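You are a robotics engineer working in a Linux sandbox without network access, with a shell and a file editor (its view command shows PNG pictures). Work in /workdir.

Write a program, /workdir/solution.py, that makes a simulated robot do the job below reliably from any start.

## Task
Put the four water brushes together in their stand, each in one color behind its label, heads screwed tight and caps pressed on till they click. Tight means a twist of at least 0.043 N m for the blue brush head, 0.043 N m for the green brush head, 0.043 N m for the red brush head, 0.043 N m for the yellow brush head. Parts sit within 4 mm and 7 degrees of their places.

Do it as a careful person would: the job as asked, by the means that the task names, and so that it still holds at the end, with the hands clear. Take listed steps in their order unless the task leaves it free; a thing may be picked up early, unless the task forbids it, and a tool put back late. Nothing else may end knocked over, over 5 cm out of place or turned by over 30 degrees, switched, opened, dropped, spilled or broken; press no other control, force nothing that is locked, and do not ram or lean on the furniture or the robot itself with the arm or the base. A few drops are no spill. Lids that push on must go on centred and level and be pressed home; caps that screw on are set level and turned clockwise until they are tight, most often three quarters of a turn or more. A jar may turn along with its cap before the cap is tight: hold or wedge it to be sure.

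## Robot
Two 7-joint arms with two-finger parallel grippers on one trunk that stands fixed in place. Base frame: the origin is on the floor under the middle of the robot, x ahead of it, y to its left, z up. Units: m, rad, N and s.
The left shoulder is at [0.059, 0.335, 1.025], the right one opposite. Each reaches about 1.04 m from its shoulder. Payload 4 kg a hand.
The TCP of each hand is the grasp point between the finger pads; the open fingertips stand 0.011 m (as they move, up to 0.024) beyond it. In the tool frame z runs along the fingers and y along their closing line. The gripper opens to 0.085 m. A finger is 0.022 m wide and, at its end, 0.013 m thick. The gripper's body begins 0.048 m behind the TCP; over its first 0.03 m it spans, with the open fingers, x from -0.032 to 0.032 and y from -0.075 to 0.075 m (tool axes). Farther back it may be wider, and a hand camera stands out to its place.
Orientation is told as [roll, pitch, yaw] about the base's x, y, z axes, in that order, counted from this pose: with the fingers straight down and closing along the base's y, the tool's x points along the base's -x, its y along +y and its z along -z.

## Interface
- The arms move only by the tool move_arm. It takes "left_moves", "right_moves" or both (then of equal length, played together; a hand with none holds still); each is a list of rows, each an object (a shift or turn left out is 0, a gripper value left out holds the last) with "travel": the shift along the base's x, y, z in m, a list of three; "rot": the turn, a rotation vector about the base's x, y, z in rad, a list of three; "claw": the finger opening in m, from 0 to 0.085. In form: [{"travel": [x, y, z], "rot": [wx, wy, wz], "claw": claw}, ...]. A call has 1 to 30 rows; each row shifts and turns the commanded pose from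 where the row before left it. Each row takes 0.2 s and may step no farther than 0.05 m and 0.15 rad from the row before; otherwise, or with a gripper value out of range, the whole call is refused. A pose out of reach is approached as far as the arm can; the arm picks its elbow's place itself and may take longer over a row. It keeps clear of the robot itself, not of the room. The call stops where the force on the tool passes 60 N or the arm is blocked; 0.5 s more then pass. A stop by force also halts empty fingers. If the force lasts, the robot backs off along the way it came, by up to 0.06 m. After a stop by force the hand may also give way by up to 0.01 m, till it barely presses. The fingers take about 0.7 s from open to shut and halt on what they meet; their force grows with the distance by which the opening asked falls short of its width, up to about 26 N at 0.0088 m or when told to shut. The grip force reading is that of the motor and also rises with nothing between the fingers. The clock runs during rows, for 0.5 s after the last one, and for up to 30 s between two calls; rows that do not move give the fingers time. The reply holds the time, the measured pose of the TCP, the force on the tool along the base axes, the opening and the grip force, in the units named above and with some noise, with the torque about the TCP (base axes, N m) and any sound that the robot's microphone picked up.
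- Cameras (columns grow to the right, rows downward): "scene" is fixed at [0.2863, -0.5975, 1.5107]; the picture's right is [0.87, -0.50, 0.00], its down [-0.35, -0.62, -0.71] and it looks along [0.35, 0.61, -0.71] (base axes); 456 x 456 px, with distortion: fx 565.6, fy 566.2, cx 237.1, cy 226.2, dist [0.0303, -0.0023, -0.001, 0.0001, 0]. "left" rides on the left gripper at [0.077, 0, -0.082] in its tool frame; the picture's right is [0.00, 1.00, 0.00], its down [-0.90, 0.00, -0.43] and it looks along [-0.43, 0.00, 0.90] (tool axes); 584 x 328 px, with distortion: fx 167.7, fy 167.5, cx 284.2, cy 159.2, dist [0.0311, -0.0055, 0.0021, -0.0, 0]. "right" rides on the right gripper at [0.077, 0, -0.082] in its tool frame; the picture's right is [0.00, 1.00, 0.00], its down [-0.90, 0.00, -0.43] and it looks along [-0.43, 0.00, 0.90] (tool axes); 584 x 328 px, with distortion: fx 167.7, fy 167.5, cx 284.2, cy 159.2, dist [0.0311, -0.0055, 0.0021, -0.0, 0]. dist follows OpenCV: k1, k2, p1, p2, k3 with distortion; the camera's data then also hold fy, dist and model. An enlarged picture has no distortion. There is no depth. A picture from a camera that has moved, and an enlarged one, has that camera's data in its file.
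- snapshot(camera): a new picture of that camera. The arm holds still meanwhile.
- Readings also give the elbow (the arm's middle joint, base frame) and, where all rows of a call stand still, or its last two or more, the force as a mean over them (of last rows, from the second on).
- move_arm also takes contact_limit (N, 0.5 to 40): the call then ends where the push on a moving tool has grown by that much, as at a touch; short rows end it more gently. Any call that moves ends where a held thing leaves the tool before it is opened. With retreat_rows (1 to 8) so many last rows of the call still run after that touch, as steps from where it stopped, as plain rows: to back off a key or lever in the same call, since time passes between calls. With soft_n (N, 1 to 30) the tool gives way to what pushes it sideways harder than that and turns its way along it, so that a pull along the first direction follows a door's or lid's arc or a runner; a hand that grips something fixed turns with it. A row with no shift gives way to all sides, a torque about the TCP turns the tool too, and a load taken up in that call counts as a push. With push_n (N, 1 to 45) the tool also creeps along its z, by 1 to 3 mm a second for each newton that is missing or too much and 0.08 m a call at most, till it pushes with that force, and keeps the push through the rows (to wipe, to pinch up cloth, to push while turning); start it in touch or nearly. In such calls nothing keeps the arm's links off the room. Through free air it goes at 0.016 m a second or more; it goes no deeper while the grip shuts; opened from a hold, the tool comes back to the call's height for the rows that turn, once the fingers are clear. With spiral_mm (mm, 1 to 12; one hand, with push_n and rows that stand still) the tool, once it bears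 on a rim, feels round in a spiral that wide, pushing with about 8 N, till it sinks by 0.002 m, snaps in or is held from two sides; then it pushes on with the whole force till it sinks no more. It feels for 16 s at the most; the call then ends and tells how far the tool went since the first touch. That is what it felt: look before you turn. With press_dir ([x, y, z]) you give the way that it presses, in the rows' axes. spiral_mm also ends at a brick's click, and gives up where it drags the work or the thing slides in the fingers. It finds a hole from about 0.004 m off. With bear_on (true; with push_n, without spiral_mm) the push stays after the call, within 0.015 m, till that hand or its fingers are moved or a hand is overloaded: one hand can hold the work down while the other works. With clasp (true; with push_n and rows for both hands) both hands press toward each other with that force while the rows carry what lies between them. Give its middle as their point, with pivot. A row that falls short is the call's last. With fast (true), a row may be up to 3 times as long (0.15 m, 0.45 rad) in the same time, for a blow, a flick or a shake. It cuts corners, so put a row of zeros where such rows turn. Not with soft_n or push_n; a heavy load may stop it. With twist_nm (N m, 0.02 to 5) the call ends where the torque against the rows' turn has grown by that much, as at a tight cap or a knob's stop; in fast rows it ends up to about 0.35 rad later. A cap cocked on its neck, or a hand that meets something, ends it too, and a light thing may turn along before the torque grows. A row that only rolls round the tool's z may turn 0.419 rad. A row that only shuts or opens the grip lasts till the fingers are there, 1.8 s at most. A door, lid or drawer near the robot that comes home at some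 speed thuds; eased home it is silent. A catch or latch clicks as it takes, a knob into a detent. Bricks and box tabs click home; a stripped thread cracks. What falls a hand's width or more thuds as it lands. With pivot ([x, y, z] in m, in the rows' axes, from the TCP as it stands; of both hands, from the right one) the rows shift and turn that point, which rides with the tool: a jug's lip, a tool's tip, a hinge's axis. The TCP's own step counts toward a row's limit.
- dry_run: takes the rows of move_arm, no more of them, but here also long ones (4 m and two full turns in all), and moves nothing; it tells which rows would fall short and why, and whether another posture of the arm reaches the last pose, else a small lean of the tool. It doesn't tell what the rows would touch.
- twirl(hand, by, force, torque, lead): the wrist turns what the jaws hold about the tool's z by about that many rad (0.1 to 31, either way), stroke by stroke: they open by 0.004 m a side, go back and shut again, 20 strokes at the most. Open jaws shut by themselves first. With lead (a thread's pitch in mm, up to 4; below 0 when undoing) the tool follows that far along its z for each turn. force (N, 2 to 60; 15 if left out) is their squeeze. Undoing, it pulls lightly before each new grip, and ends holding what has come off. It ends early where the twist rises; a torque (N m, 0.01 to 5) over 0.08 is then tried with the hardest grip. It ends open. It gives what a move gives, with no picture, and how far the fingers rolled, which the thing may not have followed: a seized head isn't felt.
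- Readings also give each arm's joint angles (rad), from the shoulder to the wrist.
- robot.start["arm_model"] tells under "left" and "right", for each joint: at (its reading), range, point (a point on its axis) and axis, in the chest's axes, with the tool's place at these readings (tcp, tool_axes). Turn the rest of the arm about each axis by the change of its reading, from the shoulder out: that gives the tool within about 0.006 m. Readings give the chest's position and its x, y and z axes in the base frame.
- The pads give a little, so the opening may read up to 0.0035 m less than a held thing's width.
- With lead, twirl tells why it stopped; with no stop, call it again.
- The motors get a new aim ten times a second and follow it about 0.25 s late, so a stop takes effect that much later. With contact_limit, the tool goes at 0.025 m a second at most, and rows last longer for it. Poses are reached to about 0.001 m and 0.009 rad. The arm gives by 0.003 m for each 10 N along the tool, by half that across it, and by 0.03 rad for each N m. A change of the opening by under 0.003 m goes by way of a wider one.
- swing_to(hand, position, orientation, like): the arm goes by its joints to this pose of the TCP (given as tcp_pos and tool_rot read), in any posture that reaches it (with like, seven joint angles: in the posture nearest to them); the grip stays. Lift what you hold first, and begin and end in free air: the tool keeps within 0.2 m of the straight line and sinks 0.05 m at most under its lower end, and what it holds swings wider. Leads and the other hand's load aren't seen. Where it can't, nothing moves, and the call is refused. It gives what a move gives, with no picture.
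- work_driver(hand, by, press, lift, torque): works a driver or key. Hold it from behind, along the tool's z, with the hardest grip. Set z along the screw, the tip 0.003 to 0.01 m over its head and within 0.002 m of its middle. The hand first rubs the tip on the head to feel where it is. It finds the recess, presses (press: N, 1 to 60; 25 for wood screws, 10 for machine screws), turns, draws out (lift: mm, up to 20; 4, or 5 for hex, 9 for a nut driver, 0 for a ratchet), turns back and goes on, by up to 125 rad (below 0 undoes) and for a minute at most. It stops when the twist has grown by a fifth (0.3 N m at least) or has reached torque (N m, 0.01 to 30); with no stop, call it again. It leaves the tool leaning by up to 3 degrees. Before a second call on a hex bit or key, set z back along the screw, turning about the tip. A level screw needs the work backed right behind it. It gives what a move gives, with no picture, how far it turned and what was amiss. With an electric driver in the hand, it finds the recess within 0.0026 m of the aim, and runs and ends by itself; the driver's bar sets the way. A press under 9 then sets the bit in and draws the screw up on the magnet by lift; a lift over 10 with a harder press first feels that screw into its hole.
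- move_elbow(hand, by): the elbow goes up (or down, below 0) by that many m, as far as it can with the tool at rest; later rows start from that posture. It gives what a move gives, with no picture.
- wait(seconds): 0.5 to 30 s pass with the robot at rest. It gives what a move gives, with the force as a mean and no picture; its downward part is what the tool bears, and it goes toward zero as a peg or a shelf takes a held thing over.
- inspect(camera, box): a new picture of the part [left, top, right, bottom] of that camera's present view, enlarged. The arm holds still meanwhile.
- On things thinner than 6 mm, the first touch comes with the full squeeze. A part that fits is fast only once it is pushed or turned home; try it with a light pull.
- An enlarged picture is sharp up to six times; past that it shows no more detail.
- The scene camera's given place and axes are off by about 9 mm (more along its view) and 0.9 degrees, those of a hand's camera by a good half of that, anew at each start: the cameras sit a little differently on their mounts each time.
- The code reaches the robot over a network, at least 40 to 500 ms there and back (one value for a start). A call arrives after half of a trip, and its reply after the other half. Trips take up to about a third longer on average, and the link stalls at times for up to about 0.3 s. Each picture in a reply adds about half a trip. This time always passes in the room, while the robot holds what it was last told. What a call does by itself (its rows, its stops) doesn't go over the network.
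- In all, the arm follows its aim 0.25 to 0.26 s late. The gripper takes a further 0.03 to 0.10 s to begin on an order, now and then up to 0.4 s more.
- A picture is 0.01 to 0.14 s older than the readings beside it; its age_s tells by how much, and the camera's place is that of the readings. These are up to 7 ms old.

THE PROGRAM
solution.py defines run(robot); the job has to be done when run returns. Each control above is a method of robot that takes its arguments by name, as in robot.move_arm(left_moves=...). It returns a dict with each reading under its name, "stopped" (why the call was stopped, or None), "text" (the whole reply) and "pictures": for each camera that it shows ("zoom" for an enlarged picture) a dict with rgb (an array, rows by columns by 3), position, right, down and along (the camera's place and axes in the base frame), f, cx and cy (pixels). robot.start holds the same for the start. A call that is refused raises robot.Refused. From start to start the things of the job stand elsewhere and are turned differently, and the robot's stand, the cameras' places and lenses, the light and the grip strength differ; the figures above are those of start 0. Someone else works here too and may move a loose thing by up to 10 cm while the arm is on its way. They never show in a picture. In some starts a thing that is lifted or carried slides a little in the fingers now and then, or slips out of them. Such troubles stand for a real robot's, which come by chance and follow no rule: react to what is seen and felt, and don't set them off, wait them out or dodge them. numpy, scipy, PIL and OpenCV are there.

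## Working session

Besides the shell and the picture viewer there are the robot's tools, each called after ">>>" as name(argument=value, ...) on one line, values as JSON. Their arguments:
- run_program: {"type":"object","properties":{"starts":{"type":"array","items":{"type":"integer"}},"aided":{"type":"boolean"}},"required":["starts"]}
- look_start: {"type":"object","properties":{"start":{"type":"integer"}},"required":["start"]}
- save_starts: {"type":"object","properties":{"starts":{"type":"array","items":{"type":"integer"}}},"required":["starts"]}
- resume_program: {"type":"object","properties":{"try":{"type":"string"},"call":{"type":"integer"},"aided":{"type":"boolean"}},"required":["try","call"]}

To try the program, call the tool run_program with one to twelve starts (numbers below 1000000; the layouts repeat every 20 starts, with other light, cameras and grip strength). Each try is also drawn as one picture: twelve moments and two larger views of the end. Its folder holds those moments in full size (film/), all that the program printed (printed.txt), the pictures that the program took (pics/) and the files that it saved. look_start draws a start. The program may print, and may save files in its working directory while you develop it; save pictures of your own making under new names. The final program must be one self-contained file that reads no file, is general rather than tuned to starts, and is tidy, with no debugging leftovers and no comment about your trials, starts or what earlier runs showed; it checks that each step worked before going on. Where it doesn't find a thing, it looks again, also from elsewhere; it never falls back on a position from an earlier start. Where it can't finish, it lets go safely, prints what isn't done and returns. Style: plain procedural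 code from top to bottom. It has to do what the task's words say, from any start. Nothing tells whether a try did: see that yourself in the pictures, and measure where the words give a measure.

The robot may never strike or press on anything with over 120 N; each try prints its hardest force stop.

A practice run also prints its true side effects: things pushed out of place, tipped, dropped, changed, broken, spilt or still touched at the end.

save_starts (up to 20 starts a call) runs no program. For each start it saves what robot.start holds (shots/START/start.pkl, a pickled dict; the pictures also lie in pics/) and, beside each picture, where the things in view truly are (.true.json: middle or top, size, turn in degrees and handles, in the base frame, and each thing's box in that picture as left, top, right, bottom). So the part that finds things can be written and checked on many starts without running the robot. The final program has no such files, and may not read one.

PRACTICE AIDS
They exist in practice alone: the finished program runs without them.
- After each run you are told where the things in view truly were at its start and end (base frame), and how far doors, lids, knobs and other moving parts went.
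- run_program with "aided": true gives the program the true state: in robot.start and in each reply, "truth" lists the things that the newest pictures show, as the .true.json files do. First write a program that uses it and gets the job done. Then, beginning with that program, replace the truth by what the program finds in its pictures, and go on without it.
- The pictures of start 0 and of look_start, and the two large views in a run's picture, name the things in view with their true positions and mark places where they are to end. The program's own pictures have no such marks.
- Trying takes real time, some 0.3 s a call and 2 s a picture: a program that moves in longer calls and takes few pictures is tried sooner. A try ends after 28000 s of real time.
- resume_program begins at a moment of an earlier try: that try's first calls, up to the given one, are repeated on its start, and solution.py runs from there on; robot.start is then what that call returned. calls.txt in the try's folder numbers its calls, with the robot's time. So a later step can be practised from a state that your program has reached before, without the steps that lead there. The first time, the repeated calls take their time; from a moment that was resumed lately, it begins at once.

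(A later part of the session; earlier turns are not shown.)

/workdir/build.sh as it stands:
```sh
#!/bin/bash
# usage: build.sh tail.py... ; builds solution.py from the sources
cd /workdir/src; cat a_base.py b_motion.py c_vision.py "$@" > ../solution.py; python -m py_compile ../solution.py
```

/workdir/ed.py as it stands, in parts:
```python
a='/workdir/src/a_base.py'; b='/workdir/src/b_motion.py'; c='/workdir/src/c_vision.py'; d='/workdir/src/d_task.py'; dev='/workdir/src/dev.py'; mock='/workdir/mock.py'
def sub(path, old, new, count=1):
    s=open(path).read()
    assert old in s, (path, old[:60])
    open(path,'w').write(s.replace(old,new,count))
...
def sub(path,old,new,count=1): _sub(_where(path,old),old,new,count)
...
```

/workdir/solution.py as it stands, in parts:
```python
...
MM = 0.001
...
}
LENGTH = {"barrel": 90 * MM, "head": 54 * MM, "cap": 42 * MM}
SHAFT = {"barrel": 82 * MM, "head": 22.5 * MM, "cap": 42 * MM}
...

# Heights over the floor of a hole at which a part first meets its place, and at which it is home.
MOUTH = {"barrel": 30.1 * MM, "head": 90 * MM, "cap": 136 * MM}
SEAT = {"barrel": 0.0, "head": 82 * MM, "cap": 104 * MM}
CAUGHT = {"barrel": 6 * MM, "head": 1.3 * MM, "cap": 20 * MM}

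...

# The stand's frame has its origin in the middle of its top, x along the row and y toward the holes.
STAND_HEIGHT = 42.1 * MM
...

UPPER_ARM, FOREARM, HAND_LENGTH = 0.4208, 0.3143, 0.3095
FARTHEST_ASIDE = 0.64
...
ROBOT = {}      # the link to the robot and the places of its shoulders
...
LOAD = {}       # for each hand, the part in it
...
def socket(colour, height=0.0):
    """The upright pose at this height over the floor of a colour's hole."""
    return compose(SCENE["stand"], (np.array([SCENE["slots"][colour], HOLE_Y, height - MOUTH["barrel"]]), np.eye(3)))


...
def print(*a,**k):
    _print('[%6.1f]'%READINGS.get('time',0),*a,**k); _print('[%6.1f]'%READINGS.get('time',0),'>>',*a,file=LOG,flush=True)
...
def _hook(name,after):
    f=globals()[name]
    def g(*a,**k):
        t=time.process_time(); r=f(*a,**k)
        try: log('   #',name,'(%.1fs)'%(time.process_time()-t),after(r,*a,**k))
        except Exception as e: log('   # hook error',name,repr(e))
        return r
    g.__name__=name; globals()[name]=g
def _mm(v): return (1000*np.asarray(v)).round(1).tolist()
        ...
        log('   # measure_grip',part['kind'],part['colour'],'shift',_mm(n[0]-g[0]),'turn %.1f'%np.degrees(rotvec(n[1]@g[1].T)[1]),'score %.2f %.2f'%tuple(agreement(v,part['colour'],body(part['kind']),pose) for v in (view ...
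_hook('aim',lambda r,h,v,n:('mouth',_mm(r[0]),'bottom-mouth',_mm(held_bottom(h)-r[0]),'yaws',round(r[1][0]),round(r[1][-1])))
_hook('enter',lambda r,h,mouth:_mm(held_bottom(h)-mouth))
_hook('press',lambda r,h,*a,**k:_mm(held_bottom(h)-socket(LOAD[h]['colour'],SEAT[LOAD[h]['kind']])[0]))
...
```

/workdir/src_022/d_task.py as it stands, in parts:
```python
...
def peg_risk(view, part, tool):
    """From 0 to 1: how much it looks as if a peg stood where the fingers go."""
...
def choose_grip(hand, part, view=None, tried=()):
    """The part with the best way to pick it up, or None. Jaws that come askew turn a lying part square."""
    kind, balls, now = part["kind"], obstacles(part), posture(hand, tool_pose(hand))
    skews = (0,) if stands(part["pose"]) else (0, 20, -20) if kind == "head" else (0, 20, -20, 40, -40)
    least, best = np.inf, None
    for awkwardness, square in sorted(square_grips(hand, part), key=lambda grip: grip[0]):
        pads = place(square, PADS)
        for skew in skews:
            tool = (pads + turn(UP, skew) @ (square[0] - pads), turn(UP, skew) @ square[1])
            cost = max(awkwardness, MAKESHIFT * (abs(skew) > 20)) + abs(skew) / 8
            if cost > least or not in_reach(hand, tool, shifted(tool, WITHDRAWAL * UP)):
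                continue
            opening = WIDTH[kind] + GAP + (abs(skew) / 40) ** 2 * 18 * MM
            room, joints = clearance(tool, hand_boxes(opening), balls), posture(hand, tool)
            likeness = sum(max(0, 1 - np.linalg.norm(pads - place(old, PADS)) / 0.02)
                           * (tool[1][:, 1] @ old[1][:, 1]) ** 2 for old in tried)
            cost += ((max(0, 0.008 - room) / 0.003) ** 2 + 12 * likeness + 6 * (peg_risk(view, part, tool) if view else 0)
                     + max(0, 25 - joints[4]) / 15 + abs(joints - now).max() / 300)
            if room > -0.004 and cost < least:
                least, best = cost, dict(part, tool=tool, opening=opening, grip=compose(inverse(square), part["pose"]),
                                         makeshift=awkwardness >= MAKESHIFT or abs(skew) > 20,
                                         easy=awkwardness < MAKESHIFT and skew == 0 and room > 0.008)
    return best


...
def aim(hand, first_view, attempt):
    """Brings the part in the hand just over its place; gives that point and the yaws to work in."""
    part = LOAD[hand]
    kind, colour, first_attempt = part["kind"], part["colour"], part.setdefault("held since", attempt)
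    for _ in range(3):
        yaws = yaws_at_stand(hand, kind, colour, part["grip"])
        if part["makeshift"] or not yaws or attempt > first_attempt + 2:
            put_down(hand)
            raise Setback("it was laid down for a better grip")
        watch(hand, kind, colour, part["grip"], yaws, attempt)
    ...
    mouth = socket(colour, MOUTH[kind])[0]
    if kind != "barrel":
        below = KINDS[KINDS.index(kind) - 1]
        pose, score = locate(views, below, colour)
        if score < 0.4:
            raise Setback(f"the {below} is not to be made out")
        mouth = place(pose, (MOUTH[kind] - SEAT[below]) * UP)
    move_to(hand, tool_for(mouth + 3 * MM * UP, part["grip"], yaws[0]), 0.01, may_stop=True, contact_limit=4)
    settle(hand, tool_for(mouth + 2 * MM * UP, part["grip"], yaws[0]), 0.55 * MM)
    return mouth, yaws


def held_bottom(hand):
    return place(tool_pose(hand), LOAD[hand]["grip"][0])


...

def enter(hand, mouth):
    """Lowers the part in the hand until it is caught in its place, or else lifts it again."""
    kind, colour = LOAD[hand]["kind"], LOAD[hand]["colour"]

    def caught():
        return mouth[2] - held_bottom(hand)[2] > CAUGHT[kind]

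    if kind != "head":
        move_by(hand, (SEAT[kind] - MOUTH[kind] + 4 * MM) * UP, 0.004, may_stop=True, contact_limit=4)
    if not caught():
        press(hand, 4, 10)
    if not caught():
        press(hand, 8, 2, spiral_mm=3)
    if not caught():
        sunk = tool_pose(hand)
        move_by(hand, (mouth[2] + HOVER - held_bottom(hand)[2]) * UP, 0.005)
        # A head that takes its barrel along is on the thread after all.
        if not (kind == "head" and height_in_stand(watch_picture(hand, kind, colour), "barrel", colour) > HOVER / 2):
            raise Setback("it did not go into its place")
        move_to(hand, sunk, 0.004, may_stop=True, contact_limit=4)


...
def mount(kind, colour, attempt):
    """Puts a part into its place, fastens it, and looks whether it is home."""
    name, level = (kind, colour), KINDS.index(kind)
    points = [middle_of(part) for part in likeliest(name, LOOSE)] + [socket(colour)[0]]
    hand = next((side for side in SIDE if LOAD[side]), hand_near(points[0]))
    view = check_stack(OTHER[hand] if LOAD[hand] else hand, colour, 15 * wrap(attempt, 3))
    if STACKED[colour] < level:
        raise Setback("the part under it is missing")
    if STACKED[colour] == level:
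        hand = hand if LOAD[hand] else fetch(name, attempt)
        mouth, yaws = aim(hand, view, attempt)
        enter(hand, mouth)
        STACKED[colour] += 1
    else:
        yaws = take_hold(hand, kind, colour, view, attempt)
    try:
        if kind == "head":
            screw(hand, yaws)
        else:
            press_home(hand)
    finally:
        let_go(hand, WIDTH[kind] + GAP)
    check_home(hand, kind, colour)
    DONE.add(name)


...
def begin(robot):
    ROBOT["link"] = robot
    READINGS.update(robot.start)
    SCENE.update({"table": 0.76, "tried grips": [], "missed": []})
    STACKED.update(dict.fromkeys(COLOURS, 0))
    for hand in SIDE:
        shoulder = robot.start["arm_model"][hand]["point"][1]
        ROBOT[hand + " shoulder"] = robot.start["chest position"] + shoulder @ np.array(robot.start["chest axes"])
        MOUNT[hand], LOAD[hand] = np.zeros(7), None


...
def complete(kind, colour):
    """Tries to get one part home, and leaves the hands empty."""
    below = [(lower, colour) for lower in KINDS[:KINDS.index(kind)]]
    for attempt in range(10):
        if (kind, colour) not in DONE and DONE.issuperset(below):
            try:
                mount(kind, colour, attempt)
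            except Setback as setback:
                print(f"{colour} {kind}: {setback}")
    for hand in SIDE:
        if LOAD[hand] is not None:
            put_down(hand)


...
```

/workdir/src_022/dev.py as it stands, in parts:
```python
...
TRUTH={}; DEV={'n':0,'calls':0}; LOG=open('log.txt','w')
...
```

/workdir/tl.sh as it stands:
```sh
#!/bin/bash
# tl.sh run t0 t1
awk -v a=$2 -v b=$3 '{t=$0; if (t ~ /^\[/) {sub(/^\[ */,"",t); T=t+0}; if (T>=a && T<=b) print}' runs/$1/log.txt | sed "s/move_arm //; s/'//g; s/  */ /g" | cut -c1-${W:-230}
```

```bash
cd /workdir && cp -r src src_023pre && cat ed.py && grep -l "crack" runs/0*/log.txt | head; grep -ho "heard[^']*" runs/02[02]*/log.txt | sort | uniq -c | sort -rn | head; cat > e.py <<'EOF'
from ed import *
sub(a,'"head": 1.3 * MM, "cap": 20 * MM}','"head": 1.1 * MM, "cap": 20 * MM}')
sub(a,'''# Heights over the floor of a hole at which a part first meets its place, and at which it is home.
''','''# Heights over the floor of a hole at which a part first meets its place and at which it is home,
# and how far it has to sink from the first to be caught there.
''')
sub(d,'"""Brings the part in the hand just over its place; gives that point and the yaws to work in."""','"""Brings the part in the hand just over its place; gives the yaws to work in."""')
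sub(d,'''0.55 * MM)
    return mouth, yaws
''','''0.55 * MM)
    return yaws
''')
sub(d,'''def enter(hand, mouth):
    """Lowers the part in the hand until it is caught in its place, or else lifts it again."""
    kind, colour = LOAD[hand]["kind"], LOAD[hand]["colour"]
''','''def enter(hand):
    """Lowers the part in the hand until it is caught in its place, or else lifts it again."""
    kind, colour = LOAD[hand]["kind"], LOAD[hand]["colour"]
    mouth = socket(colour, MOUTH[kind])[0]
''')
sub(d,'''        mouth, yaws = aim(hand, view, attempt)
        enter(hand, mouth)
''','''        yaws = aim(hand, view, attempt)
        enter(hand)
''')
sub(dev,'''_hook('aim',lambda r,h,v,n:('mouth',_mm(r[0]),'bottom-mouth',_mm(held_bottom(h)-r[0]),'yaws',round(r[1][0]),round(r[1][-1])))
_hook('enter',lambda r,h,mouth:_mm(held_bottom(h)-mouth))''','''def _rel(h): return _mm(held_bottom(h)-socket(LOAD[h]['colour'],MOUTH[LOAD[h]['kind']])[0])
_hook('aim',lambda r,h,v,n:('mouth',0,'bottom-mouth',_rel(h),'yaws',round(r[0]),round(r[-1])))
_hook('enter',lambda r,h:_rel(h))''')
sub(d,'''            except Setback as setback:
                print(f"{colour} {kind}: {setback}")''','''            except (Setback, ROBOT["link"].Refused) as setback:
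                print(f"{colour} {kind}: {setback}")''')
sub(d,'''            cost += ((max(0, 0.008 - room) / 0.003) ** 2 + 12 * likeness + 6 * (peg_risk(view, part, tool) if view else 0)
                     + max(0, 25 - joints[4]) / 15 + abs(joints - now).max() / 300)
''','''            pegs = peg_risk(view, part, tool) if view else 0
            cost += ((max(0, 0.008 - room) / 0.003) ** 2 + 12 * likeness + 6 * pegs
                     + max(0, 25 - joints[4]) / 15 + abs(joints - now).max() / 300)
''')
EOF
python e.py && ./build.sh d_task.py && awk 'length>120{print FILENAME": "FNR": "length}' solution.py; python - <<'EOF'
import ast,re
s=open('/workdir/solution.py').read(); t=ast.parse(s)
names=[]
for n in t.body:
    if isinstance(n,ast.FunctionDef): names.append(n.name)
    if isinstance(n,ast.Assign):
        for x in ast.walk(n.targets[0]):
            if isinstance(x,ast.Name): names.append(x.id)
for n in names:
    c=len(re.findall(r'\b'+n+r'\b',s))
    if c<2: print('unused',n)
for f in ast.walk(t):
    if isinstance(f,ast.FunctionDef):
        st={x.id for x in ast.walk(f) if isinstance(x,ast.Name) and isinstance(x.ctx,ast.Store)}|{a.arg for a in f.args.args}
        ld={x.id for x in ast.walk(f) if isinstance(x,ast.Name) and isinstance(x.ctx,ast.Load)}
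        if st-ld-{'_'}: print(f.name,st-ld-{'_'})
print(len(names))
EOF
python -m pyflakes solution.py 2>&1 | head -3; python -m pycodestyle --max-line-length=120 solution.py 2>&1 | head
```

```text
a='/workdir/src/a_base.py'; b='/workdir/src/b_motion.py'; c='/workdir/src/c_vision.py'; d='/workdir/src/d_task.py'; dev='/workdir/src/dev.py'; mock='/workdir/mock.py'
def sub(path, old, new, count=1):
    s=open(path).read()
    assert old in s, (path, old[:60])
    open(path,'w').write(s.replace(old,new,count))
def cut(path, start, end, new):
    s=open(path).read(); i=s.index(start); j=s.index(end,i) if end else len(s)
    open(path,'w').write(s[:i]+new+s[j:])
def _where(path,old):
    if old in open(path).read(): return path
    hits=[p for p in (a,b,c,d) if old in open(p).read()]
    assert len(hits)==1,(hits,old[:70]); return hits[0]
_sub,_cut=sub,cut
def sub(path,old,new,count=1): _sub(_where(path,old),old,new,count)
def cut(path,start,end,new): _cut(_where(path,start),start,end,new)
     96 heard: snap
192
python3.13: No module named pyflakes
python3.13: No module named pycodestyle
```

```bash
cd /workdir && cat > e.py <<'EOF'
from ed import *
sub(a,'''# The stand's frame has its origin''','''# The table's height is taken to be the usual one until the stand on it has been measured.
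USUAL_TABLE = 0.76

# The stand's frame has its origin''')
sub(d,'"table": 0.76,','"table": USUAL_TABLE,')
sub(a,'''UPPER_ARM, FOREARM, HAND_LENGTH''','''# The arm's lengths and the ranges that it is used in; the middle of the pads and the camera in the tool frame.
UPPER_ARM, FOREARM, HAND_LENGTH''')
sub(a,'''LENGTH = {"barrel"''','''
# Measures of the parts: the shaft is what can be gripped, the free end what the fingers leave clear below.
LENGTH = {"barrel"''')
EOF
python e.py && ./build.sh d_task.py && sed -n 1,90p solution.py; grep -n "#" solution.py | sed -n 20,60p
```

```text
"""Puts four water brushes together in their stand: all barrels, then all heads, then all caps.

One hand carries a part while the other hand's camera watches from the side. Things are found by
fitting the outlines of their shapes to their colour in the pictures. A pose is a pair
(position, rotation matrix) in the base frame; angles are in degrees.
"""
import itertools

import cv2
import numpy as np
from scipy.ndimage import uniform_filter1d
from scipy.spatial.transform import Rotation

MM = 0.001
AHEAD, ACROSS, UP = np.eye(3)
CORNERS = np.vstack([np.eye(3), -np.eye(3)])
KINDS = ("barrel", "head", "cap")
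OTHER = {"left": "right", "right": "left"}
SIDE = {"left": 1, "right": -1}

# Hue, hue tolerance and least saturation of each colour.
COLOURS = {"blue": (212, 24, 0.28), "green": (120, 31, 0.31), "red": (4, 12, 0.45), "yellow": (51, 13, 0.54)}

# A part is a stack of convex pieces (coloured or not, rings); a ring is (height, half width,
# half depth, corner radius) in mm. A part's origin is the middle of its bottom end.
SHAPES = {
    "barrel": [(True, [(0, 8, 5.5, 3.7), (1.2, 9, 6.5, 4.7), (77, 9, 6.5, 4.7), (82, 7.3, 5.3, 4)]),
               (True, [(82, 3.8, 3.8, 3.8), (87.2, 3.8, 3.8, 3.8), (90, 3, 3, 3)])],
    "head": [(True, [(0, 6.9, 6.9, 6.9), (1.2, 7.9, 7.9, 7.9), (21.5, 7.9, 7.9, 7.9), (22.5, 6.9, 6.9, 6.9)]),
             (False, [(22.5, 4.3, 4.3, 4.3), (30, 4.3, 4.3, 4.3), (38.7, 1.8, 1.8, 1.8)])],
    "cap": [(True, [(0, 6.75, 6.75, 6.75), (4.5, 6.75, 6.75, 6.75)]),
            (False, [(4.5, 6.75, 6.75, 6.75), (8.8, 6.75, 6.75, 6.75)]),
            (True, [(8.8, 6.75, 6.75, 6.75), (40.5, 6.75, 6.75, 6.75), (42, 5.5, 5.5, 5.5)])],
}

# Measures of the parts: the shaft is what can be gripped, the free end what the fingers leave clear below.
LENGTH = {"barrel": 90 * MM, "head": 54 * MM, "cap": 42 * MM}
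SHAFT = {"barrel": 82 * MM, "head": 22.5 * MM, "cap": 42 * MM}
WIDTH = {"barrel": 18 * MM, "head": 16 * MM, "cap": 13.5 * MM}
THICKNESS = {"barrel": 13 * MM, "head": 16 * MM, "cap": 13.5 * MM}
COLOUR_MIDDLE = {"barrel": 43 * MM, "head": 11 * MM, "cap": 25 * MM}
FREE_END = {"barrel": 38 * MM, "head": 7.5 * MM, "cap": 17 * MM}

# Heights over the floor of a hole at which a part first meets its place and at which it is home,
# and how far it has to sink from the first to be caught there.
MOUTH = {"barrel": 30.1 * MM, "head": 90 * MM, "cap": 136 * MM}
SEAT = {"barrel": 0.0, "head": 82 * MM, "cap": 104 * MM}
CAUGHT = {"barrel": 6 * MM, "head": 1.1 * MM, "cap": 20 * MM}

# The torque of a tight head (N m), the torque for each degree that a grip gives, and the angle by
# which a barrel can turn either way in its hole.
TIGHT, SPRING, PLAY = 0.043, 0.038, 5.5

# How much wider than a part the fingers open, how high over its place a part is looked at, how far
# the open hand rises to get clear of a part, and the tilts of the tool against a part's axis.
GAP, HOVER, WITHDRAWAL = 15 * MM, 14 * MM, 55 * MM
TILTS = [0] + [sign * tilt for tilt in (8, 15, 22, 30, 38, 47, 55, 65, 75, 88, 105) for sign in (1, -1)]

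# The cost from which on a grip does not serve to mount a part.
MAKESHIFT = 12

# The table's height is taken to be the usual one until the stand on it has been measured.
USUAL_TABLE = 0.76

# The stand's frame has its origin in the middle of its top, x along the row and y toward the holes.
STAND_HEIGHT = 42.1 * MM
STAND_HALF = np.array([125, 50]) * MM
SLOTS = np.array([-90, -30, 30, 90]) * MM
LABEL = (24 * MM, 6.5 * MM, 2 * MM)
LABEL_Y, HOLE_Y = -26.7 * MM, 7 * MM
BOARD, RESTS = 8 * MM, 16 * MM

# The arm's lengths and the ranges that it is used in; the middle of the pads and the camera in the tool frame.
UPPER_ARM, FOREARM, HAND_LENGTH = 0.4208, 0.3143, 0.3095
FARTHEST_ASIDE = 0.64
JOINT_LOW = np.array([-110, 8, 22, -165, 10, -163])
JOINT_HIGH = np.array([110, 110, 141, 165, 112, 163])
PADS = np.array([0.0, 0.0, 0.015])
CAMERA_PLACE = np.array([0.077, 0.0, -0.082])
CAMERA_AXES = np.array([[0, 1, 0], [-0.9026, 0, -0.4305], [-0.4305, 0, 0.9026]]).T

ROBOT = {}      # the link to the robot and the places of its shoulders
READINGS = {}   # the newest readings
MOUNT = {}      # for each hand, how its camera differs from what is told of it
LOAD = {}       # for each hand, the part in it
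SCENE = {}      # the table's height, the stand's pose and the order of its labels
LOOSE = []      # the parts that were seen lying or standing about
STACKED = {}    # for each colour, how many parts are in the stand
DONE = set()    # the (kind, colour) that were checked to be home

87:LOOSE = []      # the parts that were seen lying or standing about
88:STACKED = {}    # for each colour, how many parts are in the stand
89:DONE = set()    # the (kind, colour) that were checked to be home
96:# ---------------------------------------------------------------- geometry
175:# ---------------------------------------------------------------- the hands and the room they need
306:# ---------------------------------------------------------------- moving
473:# ---------------------------------------------------------------- pictures
587:# ---------------------------------------------------------------- fitting outlines
749:# ---------------------------------------------------------------- the stand and the cameras
849:# ---------------------------------------------------------------- finding the parts
999:# ---------------------------------------------------------------- choosing a grip and picking up
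1174:        # A barrel that lay on its narrow side is laid down aslant, so that it tips onto its broad side.
1217:# ---------------------------------------------------------------- watching the stand
1285:# ---------------------------------------------------------------- putting a part in its place
1355:        # A head that takes its barrel along is on the thread after all.
1477:# ---------------------------------------------------------------- the whole job
```

View /workdir/runs/022_start57/film.png

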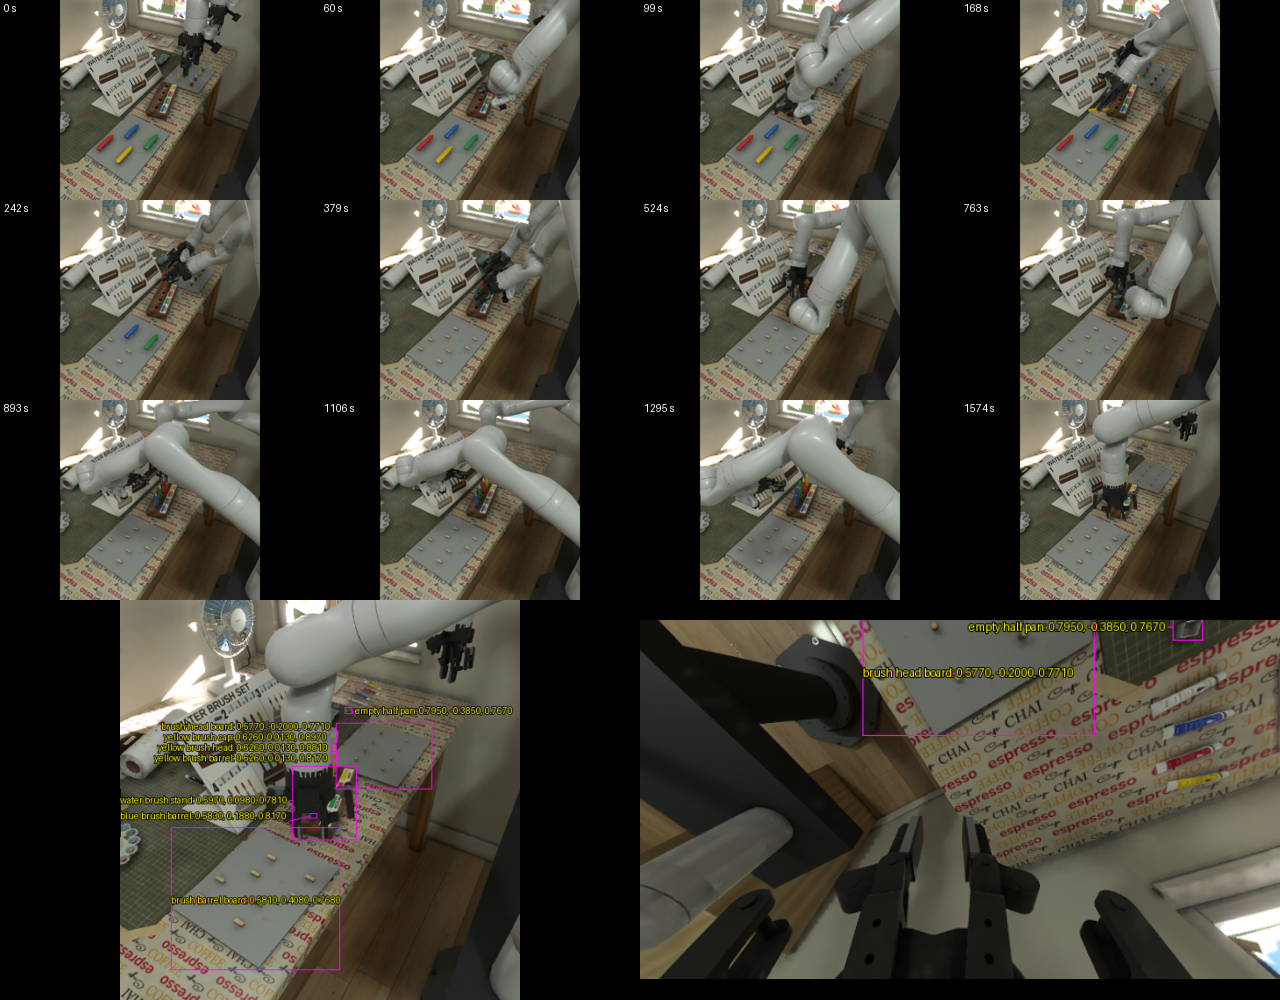

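```bash
cd /workdir && cat mk.sh && ./build.sh d_task.py dev.py && N=10 ./mk.sh "7 18" slip=0.1 move=0.1 slide=0.1 seed=3 2>&1 | cut -c1-200 | tail -30; ./build.sh d_task.py && wc -l solution.py && grep -c "TRUTH\|truth\|open(" solution.py
```

```text
#!/bin/bash
# mk.sh "starts" [options] : mock runs, two at a time
cd /workdir; export OMP_NUM_THREADS=1 OPENBLAS_NUM_THREADS=1
S="$1"; shift
echo $S | tr ' ' '\n' | xargs -P 2 -I{} sh -c "python mock.py {} $* > v/m{}.txt 2>&1"
for s in $S; do tail -n ${N:-12} v/m$s.txt | cut -c1-200; done
  dropped 256 barrel red [0.55  0.208 0.774]
[ 261.9] red barrel: it left the fingers
  moved 474 head blue
[ 479.2] blue head: it has been moved
[1281.1] All four brushes are together.
MOCK 7 home 12 sim 1281 s cpu 63 s calls 718 pics 115
COLLISION 503 ('right', 'cap', 'blue') -3.9
COLLISION 505 ('right', 'head', 'yellow') -8.1
[ 508.6] yellow head: the fingers did not get hold of it
[ 552.9] yellow head: it was laid down for a better grip
  slid 592
  dropped 593 head yellow [ 0.478 -0.247  0.776]
[ 597.5] yellow head: it left the fingers
[ 660.3] yellow head: it needs another grip to be turned
[1387.2] All four brushes are together.
MOCK 18 home 12 sim 1387 s cpu 75 s calls 800 pics 127
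1551 solution.py
0
```

```bash
cd /workdir && cat v/m18.txt | cut -c1-200 | head -30; W=220 ./tl.sh m18 455 510 | grep -v "wait \|inspect" | cut -c1-220 | head -60
```

```text
  dropped 351 barrel yellow [0.508 0.247 0.774]
[ 357.1] yellow barrel: it left the fingers
  moved 447 cap blue
  dropped 458 head yellow [ 0.563 -0.35   0.776]
[ 460.7] yellow head: it left the fingers
COLLISION 503 ('right', 'cap', 'blue') -3.9
COLLISION 505 ('right', 'head', 'yellow') -8.1
[ 508.6] yellow head: the fingers did not get hold of it
[ 552.9] yellow head: it was laid down for a better grip
  slid 592
  dropped 593 head yellow [ 0.478 -0.247  0.776]
[ 597.5] yellow head: it left the fingers
[ 660.3] yellow head: it needs another grip to be turned
[1387.2] All four brushes are together.
MOCK 18 home 12 sim 1387 s cpu 75 s calls 800 pics 127
[ 457.8] 248 swing_to [swing_between, swing] left 0 {} p [0.5604 0.2307 0.9532] yaw -105 tilt 60 F [0, 0, 0] M [0, 0, -0.05] w 0.033 j [-0.3, 0.9, -0.0, 1.3, -0.8, 1.6, -0.8] []
[ 457.8] !! MOCK dropped head yellow [ 0.563 -0.35 0.776]
[ 460.7] 250 [travel, set_opening] right 1 {} p [ 0.5279 -0.3299 0.8984] yaw 40 tilt -0 F [0, 0, 0] M [0, 0, -0.02] w 0.031 j [0.0, 0.5, 0.0, 1.6, 0.0, 1.0, -2.5] []
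[ 460.7] 250 RAISED Setback(it left the fingers) None 0.0
[ 460.7] >> yellow head: it left the fingers
[ 460.7] === MOUNT head yellow 1
[ 464.4] 251 swing_to [swing_between, swing] right 0 {} p [ 0.5529 -0.3703 0.9309] yaw -221 tilt -33 F [0, 0, 0] M [0, 0, -0.03] w 0.031 j [0.3, 0.5, 0.0, 1.9, 0.9, 0.8, -1.5] []
[ 468.1] 252 swing_to [swing_between, swing] right 0 {} p [ 0.611 -0.2157 0.9937] yaw -90 tilt 8 F [0, 0, 0] M [0, 0, 0.01] w 0.031 j [0.6, 0.4, 0.0, 2.1, 1.7, 0.7, -0.6] []
[ 471.8] 253 swing_to [swing_between, swing] right 0 {} p [0.4841 0.0255 0.985 ] yaw 30 tilt 60 F [0, 0, 0] M [0, 0, 0.01] w 0.031 j [0.9, 0.4, 0.0, 2.3, 2.6, 0.6, 0.3] []
[ 472.5] VIEW v054_check_stack_right skew [0.0, -0.0, 0.0]
[ 472.5] # colour_share (0.0s) (4, 0.98)
[ 472.5] # fit_stand (0.1s) (True, [0.99], [559.0, -0.9, 802.1], 111.01, [0.559, -0.001, 0.8021], np.float64(111.0))
[ 472.5] # locate (0.1s) (cap, yellow, 1, rel, [0.0, 0.0, 0.0], lean, [0.0, 0.0], score 0.00)
[ 472.5] # locate (0.1s) (head, yellow, 1, rel, [-2.4, 4.4, -7.3], lean, [-2.0, -2.0], score 0.12)
[ 472.5] # locate (0.1s) (barrel, yellow, 1, rel, [-0.2, 0.6, 0.6], lean, [-0.3, -0.3], score 0.75)
[ 477.1] 256 swing_to [swing_between, swing] right 0 {} p [ 0.5432 -0.3024 0.9357] yaw -82 tilt 21 F [0, 0, 0] M [0, 0, 0.02] w 0.031 j [0.5, 0.4, 0.0, 2.2, 1.5, 0.7, -0.2] []
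[ 481.5] 257 swing_to [swing_between, swing] right 0 {} p [ 0.4113 -0.3811 0.8597] yaw -201 tilt -4 F [0, 0, 0] M [0, 0, -0.01] w 0.031 j [0.1, 0.4, 0.0, 2.1, 0.4, 0.7, -0.7] []
[ 485.8] 258 swing_to [swing_between, swing] right 0 {} p [ 0.5044 -0.3227 0.9049] yaw 60 tilt 30 F [0, 0, 0] M [0, 0, -0.03] w 0.031 j [-0.3, 0.4, 0.0, 2.0, -0.8, 0.8, -1.2] []
[ 488.1] 259 [look, travel] right 2 {contact_limit: 6} p [ 0.5044 -0.3227 0.8654] yaw 60 tilt 30 F [0, 0, 0] M [0, 0, 0.01] w 0.031 j [-0.3, 0.5, 0.0, 2.0, -0.9, 0.7, -1.1] []
[ 488.8] VIEW v055_examine_right skew [0.0, 0.0, 0.0]
[ 488.8] # spot_parts (0.6s) r 0.080
 head blue mid [527.9, -270.3, 795.0] axis [0.0, 0.0, 1.0] floor 8.0 score 1.00 true ([0.528, -0.27, 0.795], 0, 0, 0)
 head green mid [513.9, -388.0, 795.0] axis [0.0, 0.0, 1.0] floor 8.0 score 0.99 true ([0.514, -0.388, 0.795], 0, 0, 0)
 head yellow mid [562.6, -349.7, 775.9] axis [1.0, -0.05, 0.0] floor 8.0 score 0.97 true ([0.5626, -0.3497, 0.776], 0, 90, 0)
[ 489.8] VIEW v056_examine_right skew [0.0, 0.0, 0.0]
[ 489.8] # spot_parts (0.3s) r 0.020
 head yellow mid [562.6, -349.7, 775.9] axis [1.0, -0.05, 0.0] floor 8.0 score 0.99 true ([0.5626, -0.3497, 0.776], 0, 90, 0)
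[ 489.8] # choose_grip (0.4s) (right, tried, 0, ([557.0, -349.4, 782.7], yaw, -183, tilt, 35, at, 21.3, open, 31.0, makeshift, False, peg, 0.2, room, 5.2))
[ 491.7] 264 [hover_over, set_opening] right 1 {} p [ 0.5044 -0.3227 0.8654] yaw 60 tilt 30 F [0, 0, 0] M [0, 0, -0.06] w 0.031 j [-0.3, 0.5, 0.0, 2.0, -0.9, 0.7, -1.1] []
[ 492.6] 265 [hover_over, travel] right 1 {} p [ 0.5044 -0.3227 0.8749] yaw 60 tilt 30 F [0, 0, 0] M [0, 0, -0.02] w 0.031 j [-0.3, 0.5, 0.0, 2.0, -0.8, 0.7, -1.1] []
[ 495.6] 266 swing_to [swing_between, swing] right 0 {} p [ 0.5511 -0.2974 0.8706] yaw -234 tilt 29 F [0, 0, 0] M [0, 0, 0.0] w 0.031 j [-0.2, 0.8, 0.0, 1.3, -0.4, 1.3, -0.6] []
[ 498.6] 267 swing_to [swing_between, swing] right 0 {} p [ 0.5655 -0.3498 0.8747] yaw -183 tilt 35 F [0, 0, 0] M [0, 0, 0.02] w 0.031 j [-0.0, 1.1, 0.0, 0.7, -0.0, 1.9, -0.0] []
[ 500.3] 268 [hover_over, travel] right 2 {contact_limit: 6} p [ 0.5655 -0.3498 0.85 ] yaw -183 tilt 35 F [0, 0, 0] M [0, 0, -0.02] w 0.031 j [-0.0, 1.2, 0.0, 0.7, -0.0, 1.9, -0.0] []
[ 501.0] VIEW v057_approach_right skew [0.0, 0.0, 0.0]
[ 501.0] # colour_share (0.0s) (1, 0.98)
[ 501.0] # fit_either_way (0.2s) (shift, [-0.1, -0.0, 0.0], head yellow mid [562.5, -349.7, 775.9] axis [1.0, -0.05, 0.0] floor 8.0 score 0.99 true ([0.5626, -0.3497, 0.776], 0, 90, 0))
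[ 501.0] !! MOCK COLLISION (right, cap, blue) -3.9
[ 504.1] 271 [fetch, close_on] right 6 {contact_limit: 4} p [ 0.5655 -0.3498 0.7996] yaw -183 tilt 35 F [0, 0, 0] M [0, 0, 0.0] w 0.031 j [-0.0, 1.2, 0.0, 0.7, -0.0, 1.8, -0.0] STOP hit []
[ 504.1] !! MOCK COLLISION (right, head, yellow) -8.1
[ 505.7] 272 [close_on, set_opening] right 1 {} p [ 0.5655 -0.3498 0.7996] yaw -183 tilt 35 F [0, 0, 0] M [0, 0, 0.03] w 0.0 j [-0.0, 1.2, 0.0, 0.7, -0.0, 1.8, -0.0] []
[ 507.3] 273 [let_go, set_opening] right 1 {} p [ 0.5655 -0.3498 0.7996] yaw -183 tilt 35 F [0, 0, 0] M [0, 0, 0.01] w 0.031 j [-0.0, 1.2, 0.0, 0.7, -0.0, 1.8, -0.0] []
[ 508.6] 274 [close_on, let_go] right 3 {} p [ 0.5655 -0.3498 0.8546] yaw -183 tilt 35 F [0, 0, 0] M [0, 0, 0.02] w 0.031 j [-0.0, 1.2, 0.0, 0.7, -0.0, 1.9, -0.0] []
[ 508.6] >> yellow head: the fingers did not get hold of it
[ 508.6] === MOUNT head yellow 2
[ 509.5] 275 [look, travel] right 1 {} p [ 0.5655 -0.3498 0.8597] yaw -183 tilt 35 F [0, 0, 0] M [0, 0, -0.01] w 0.031 j [-0.0, 1.2, 0.0, 0.7, -0.0, 1.9, -0.0] []
```

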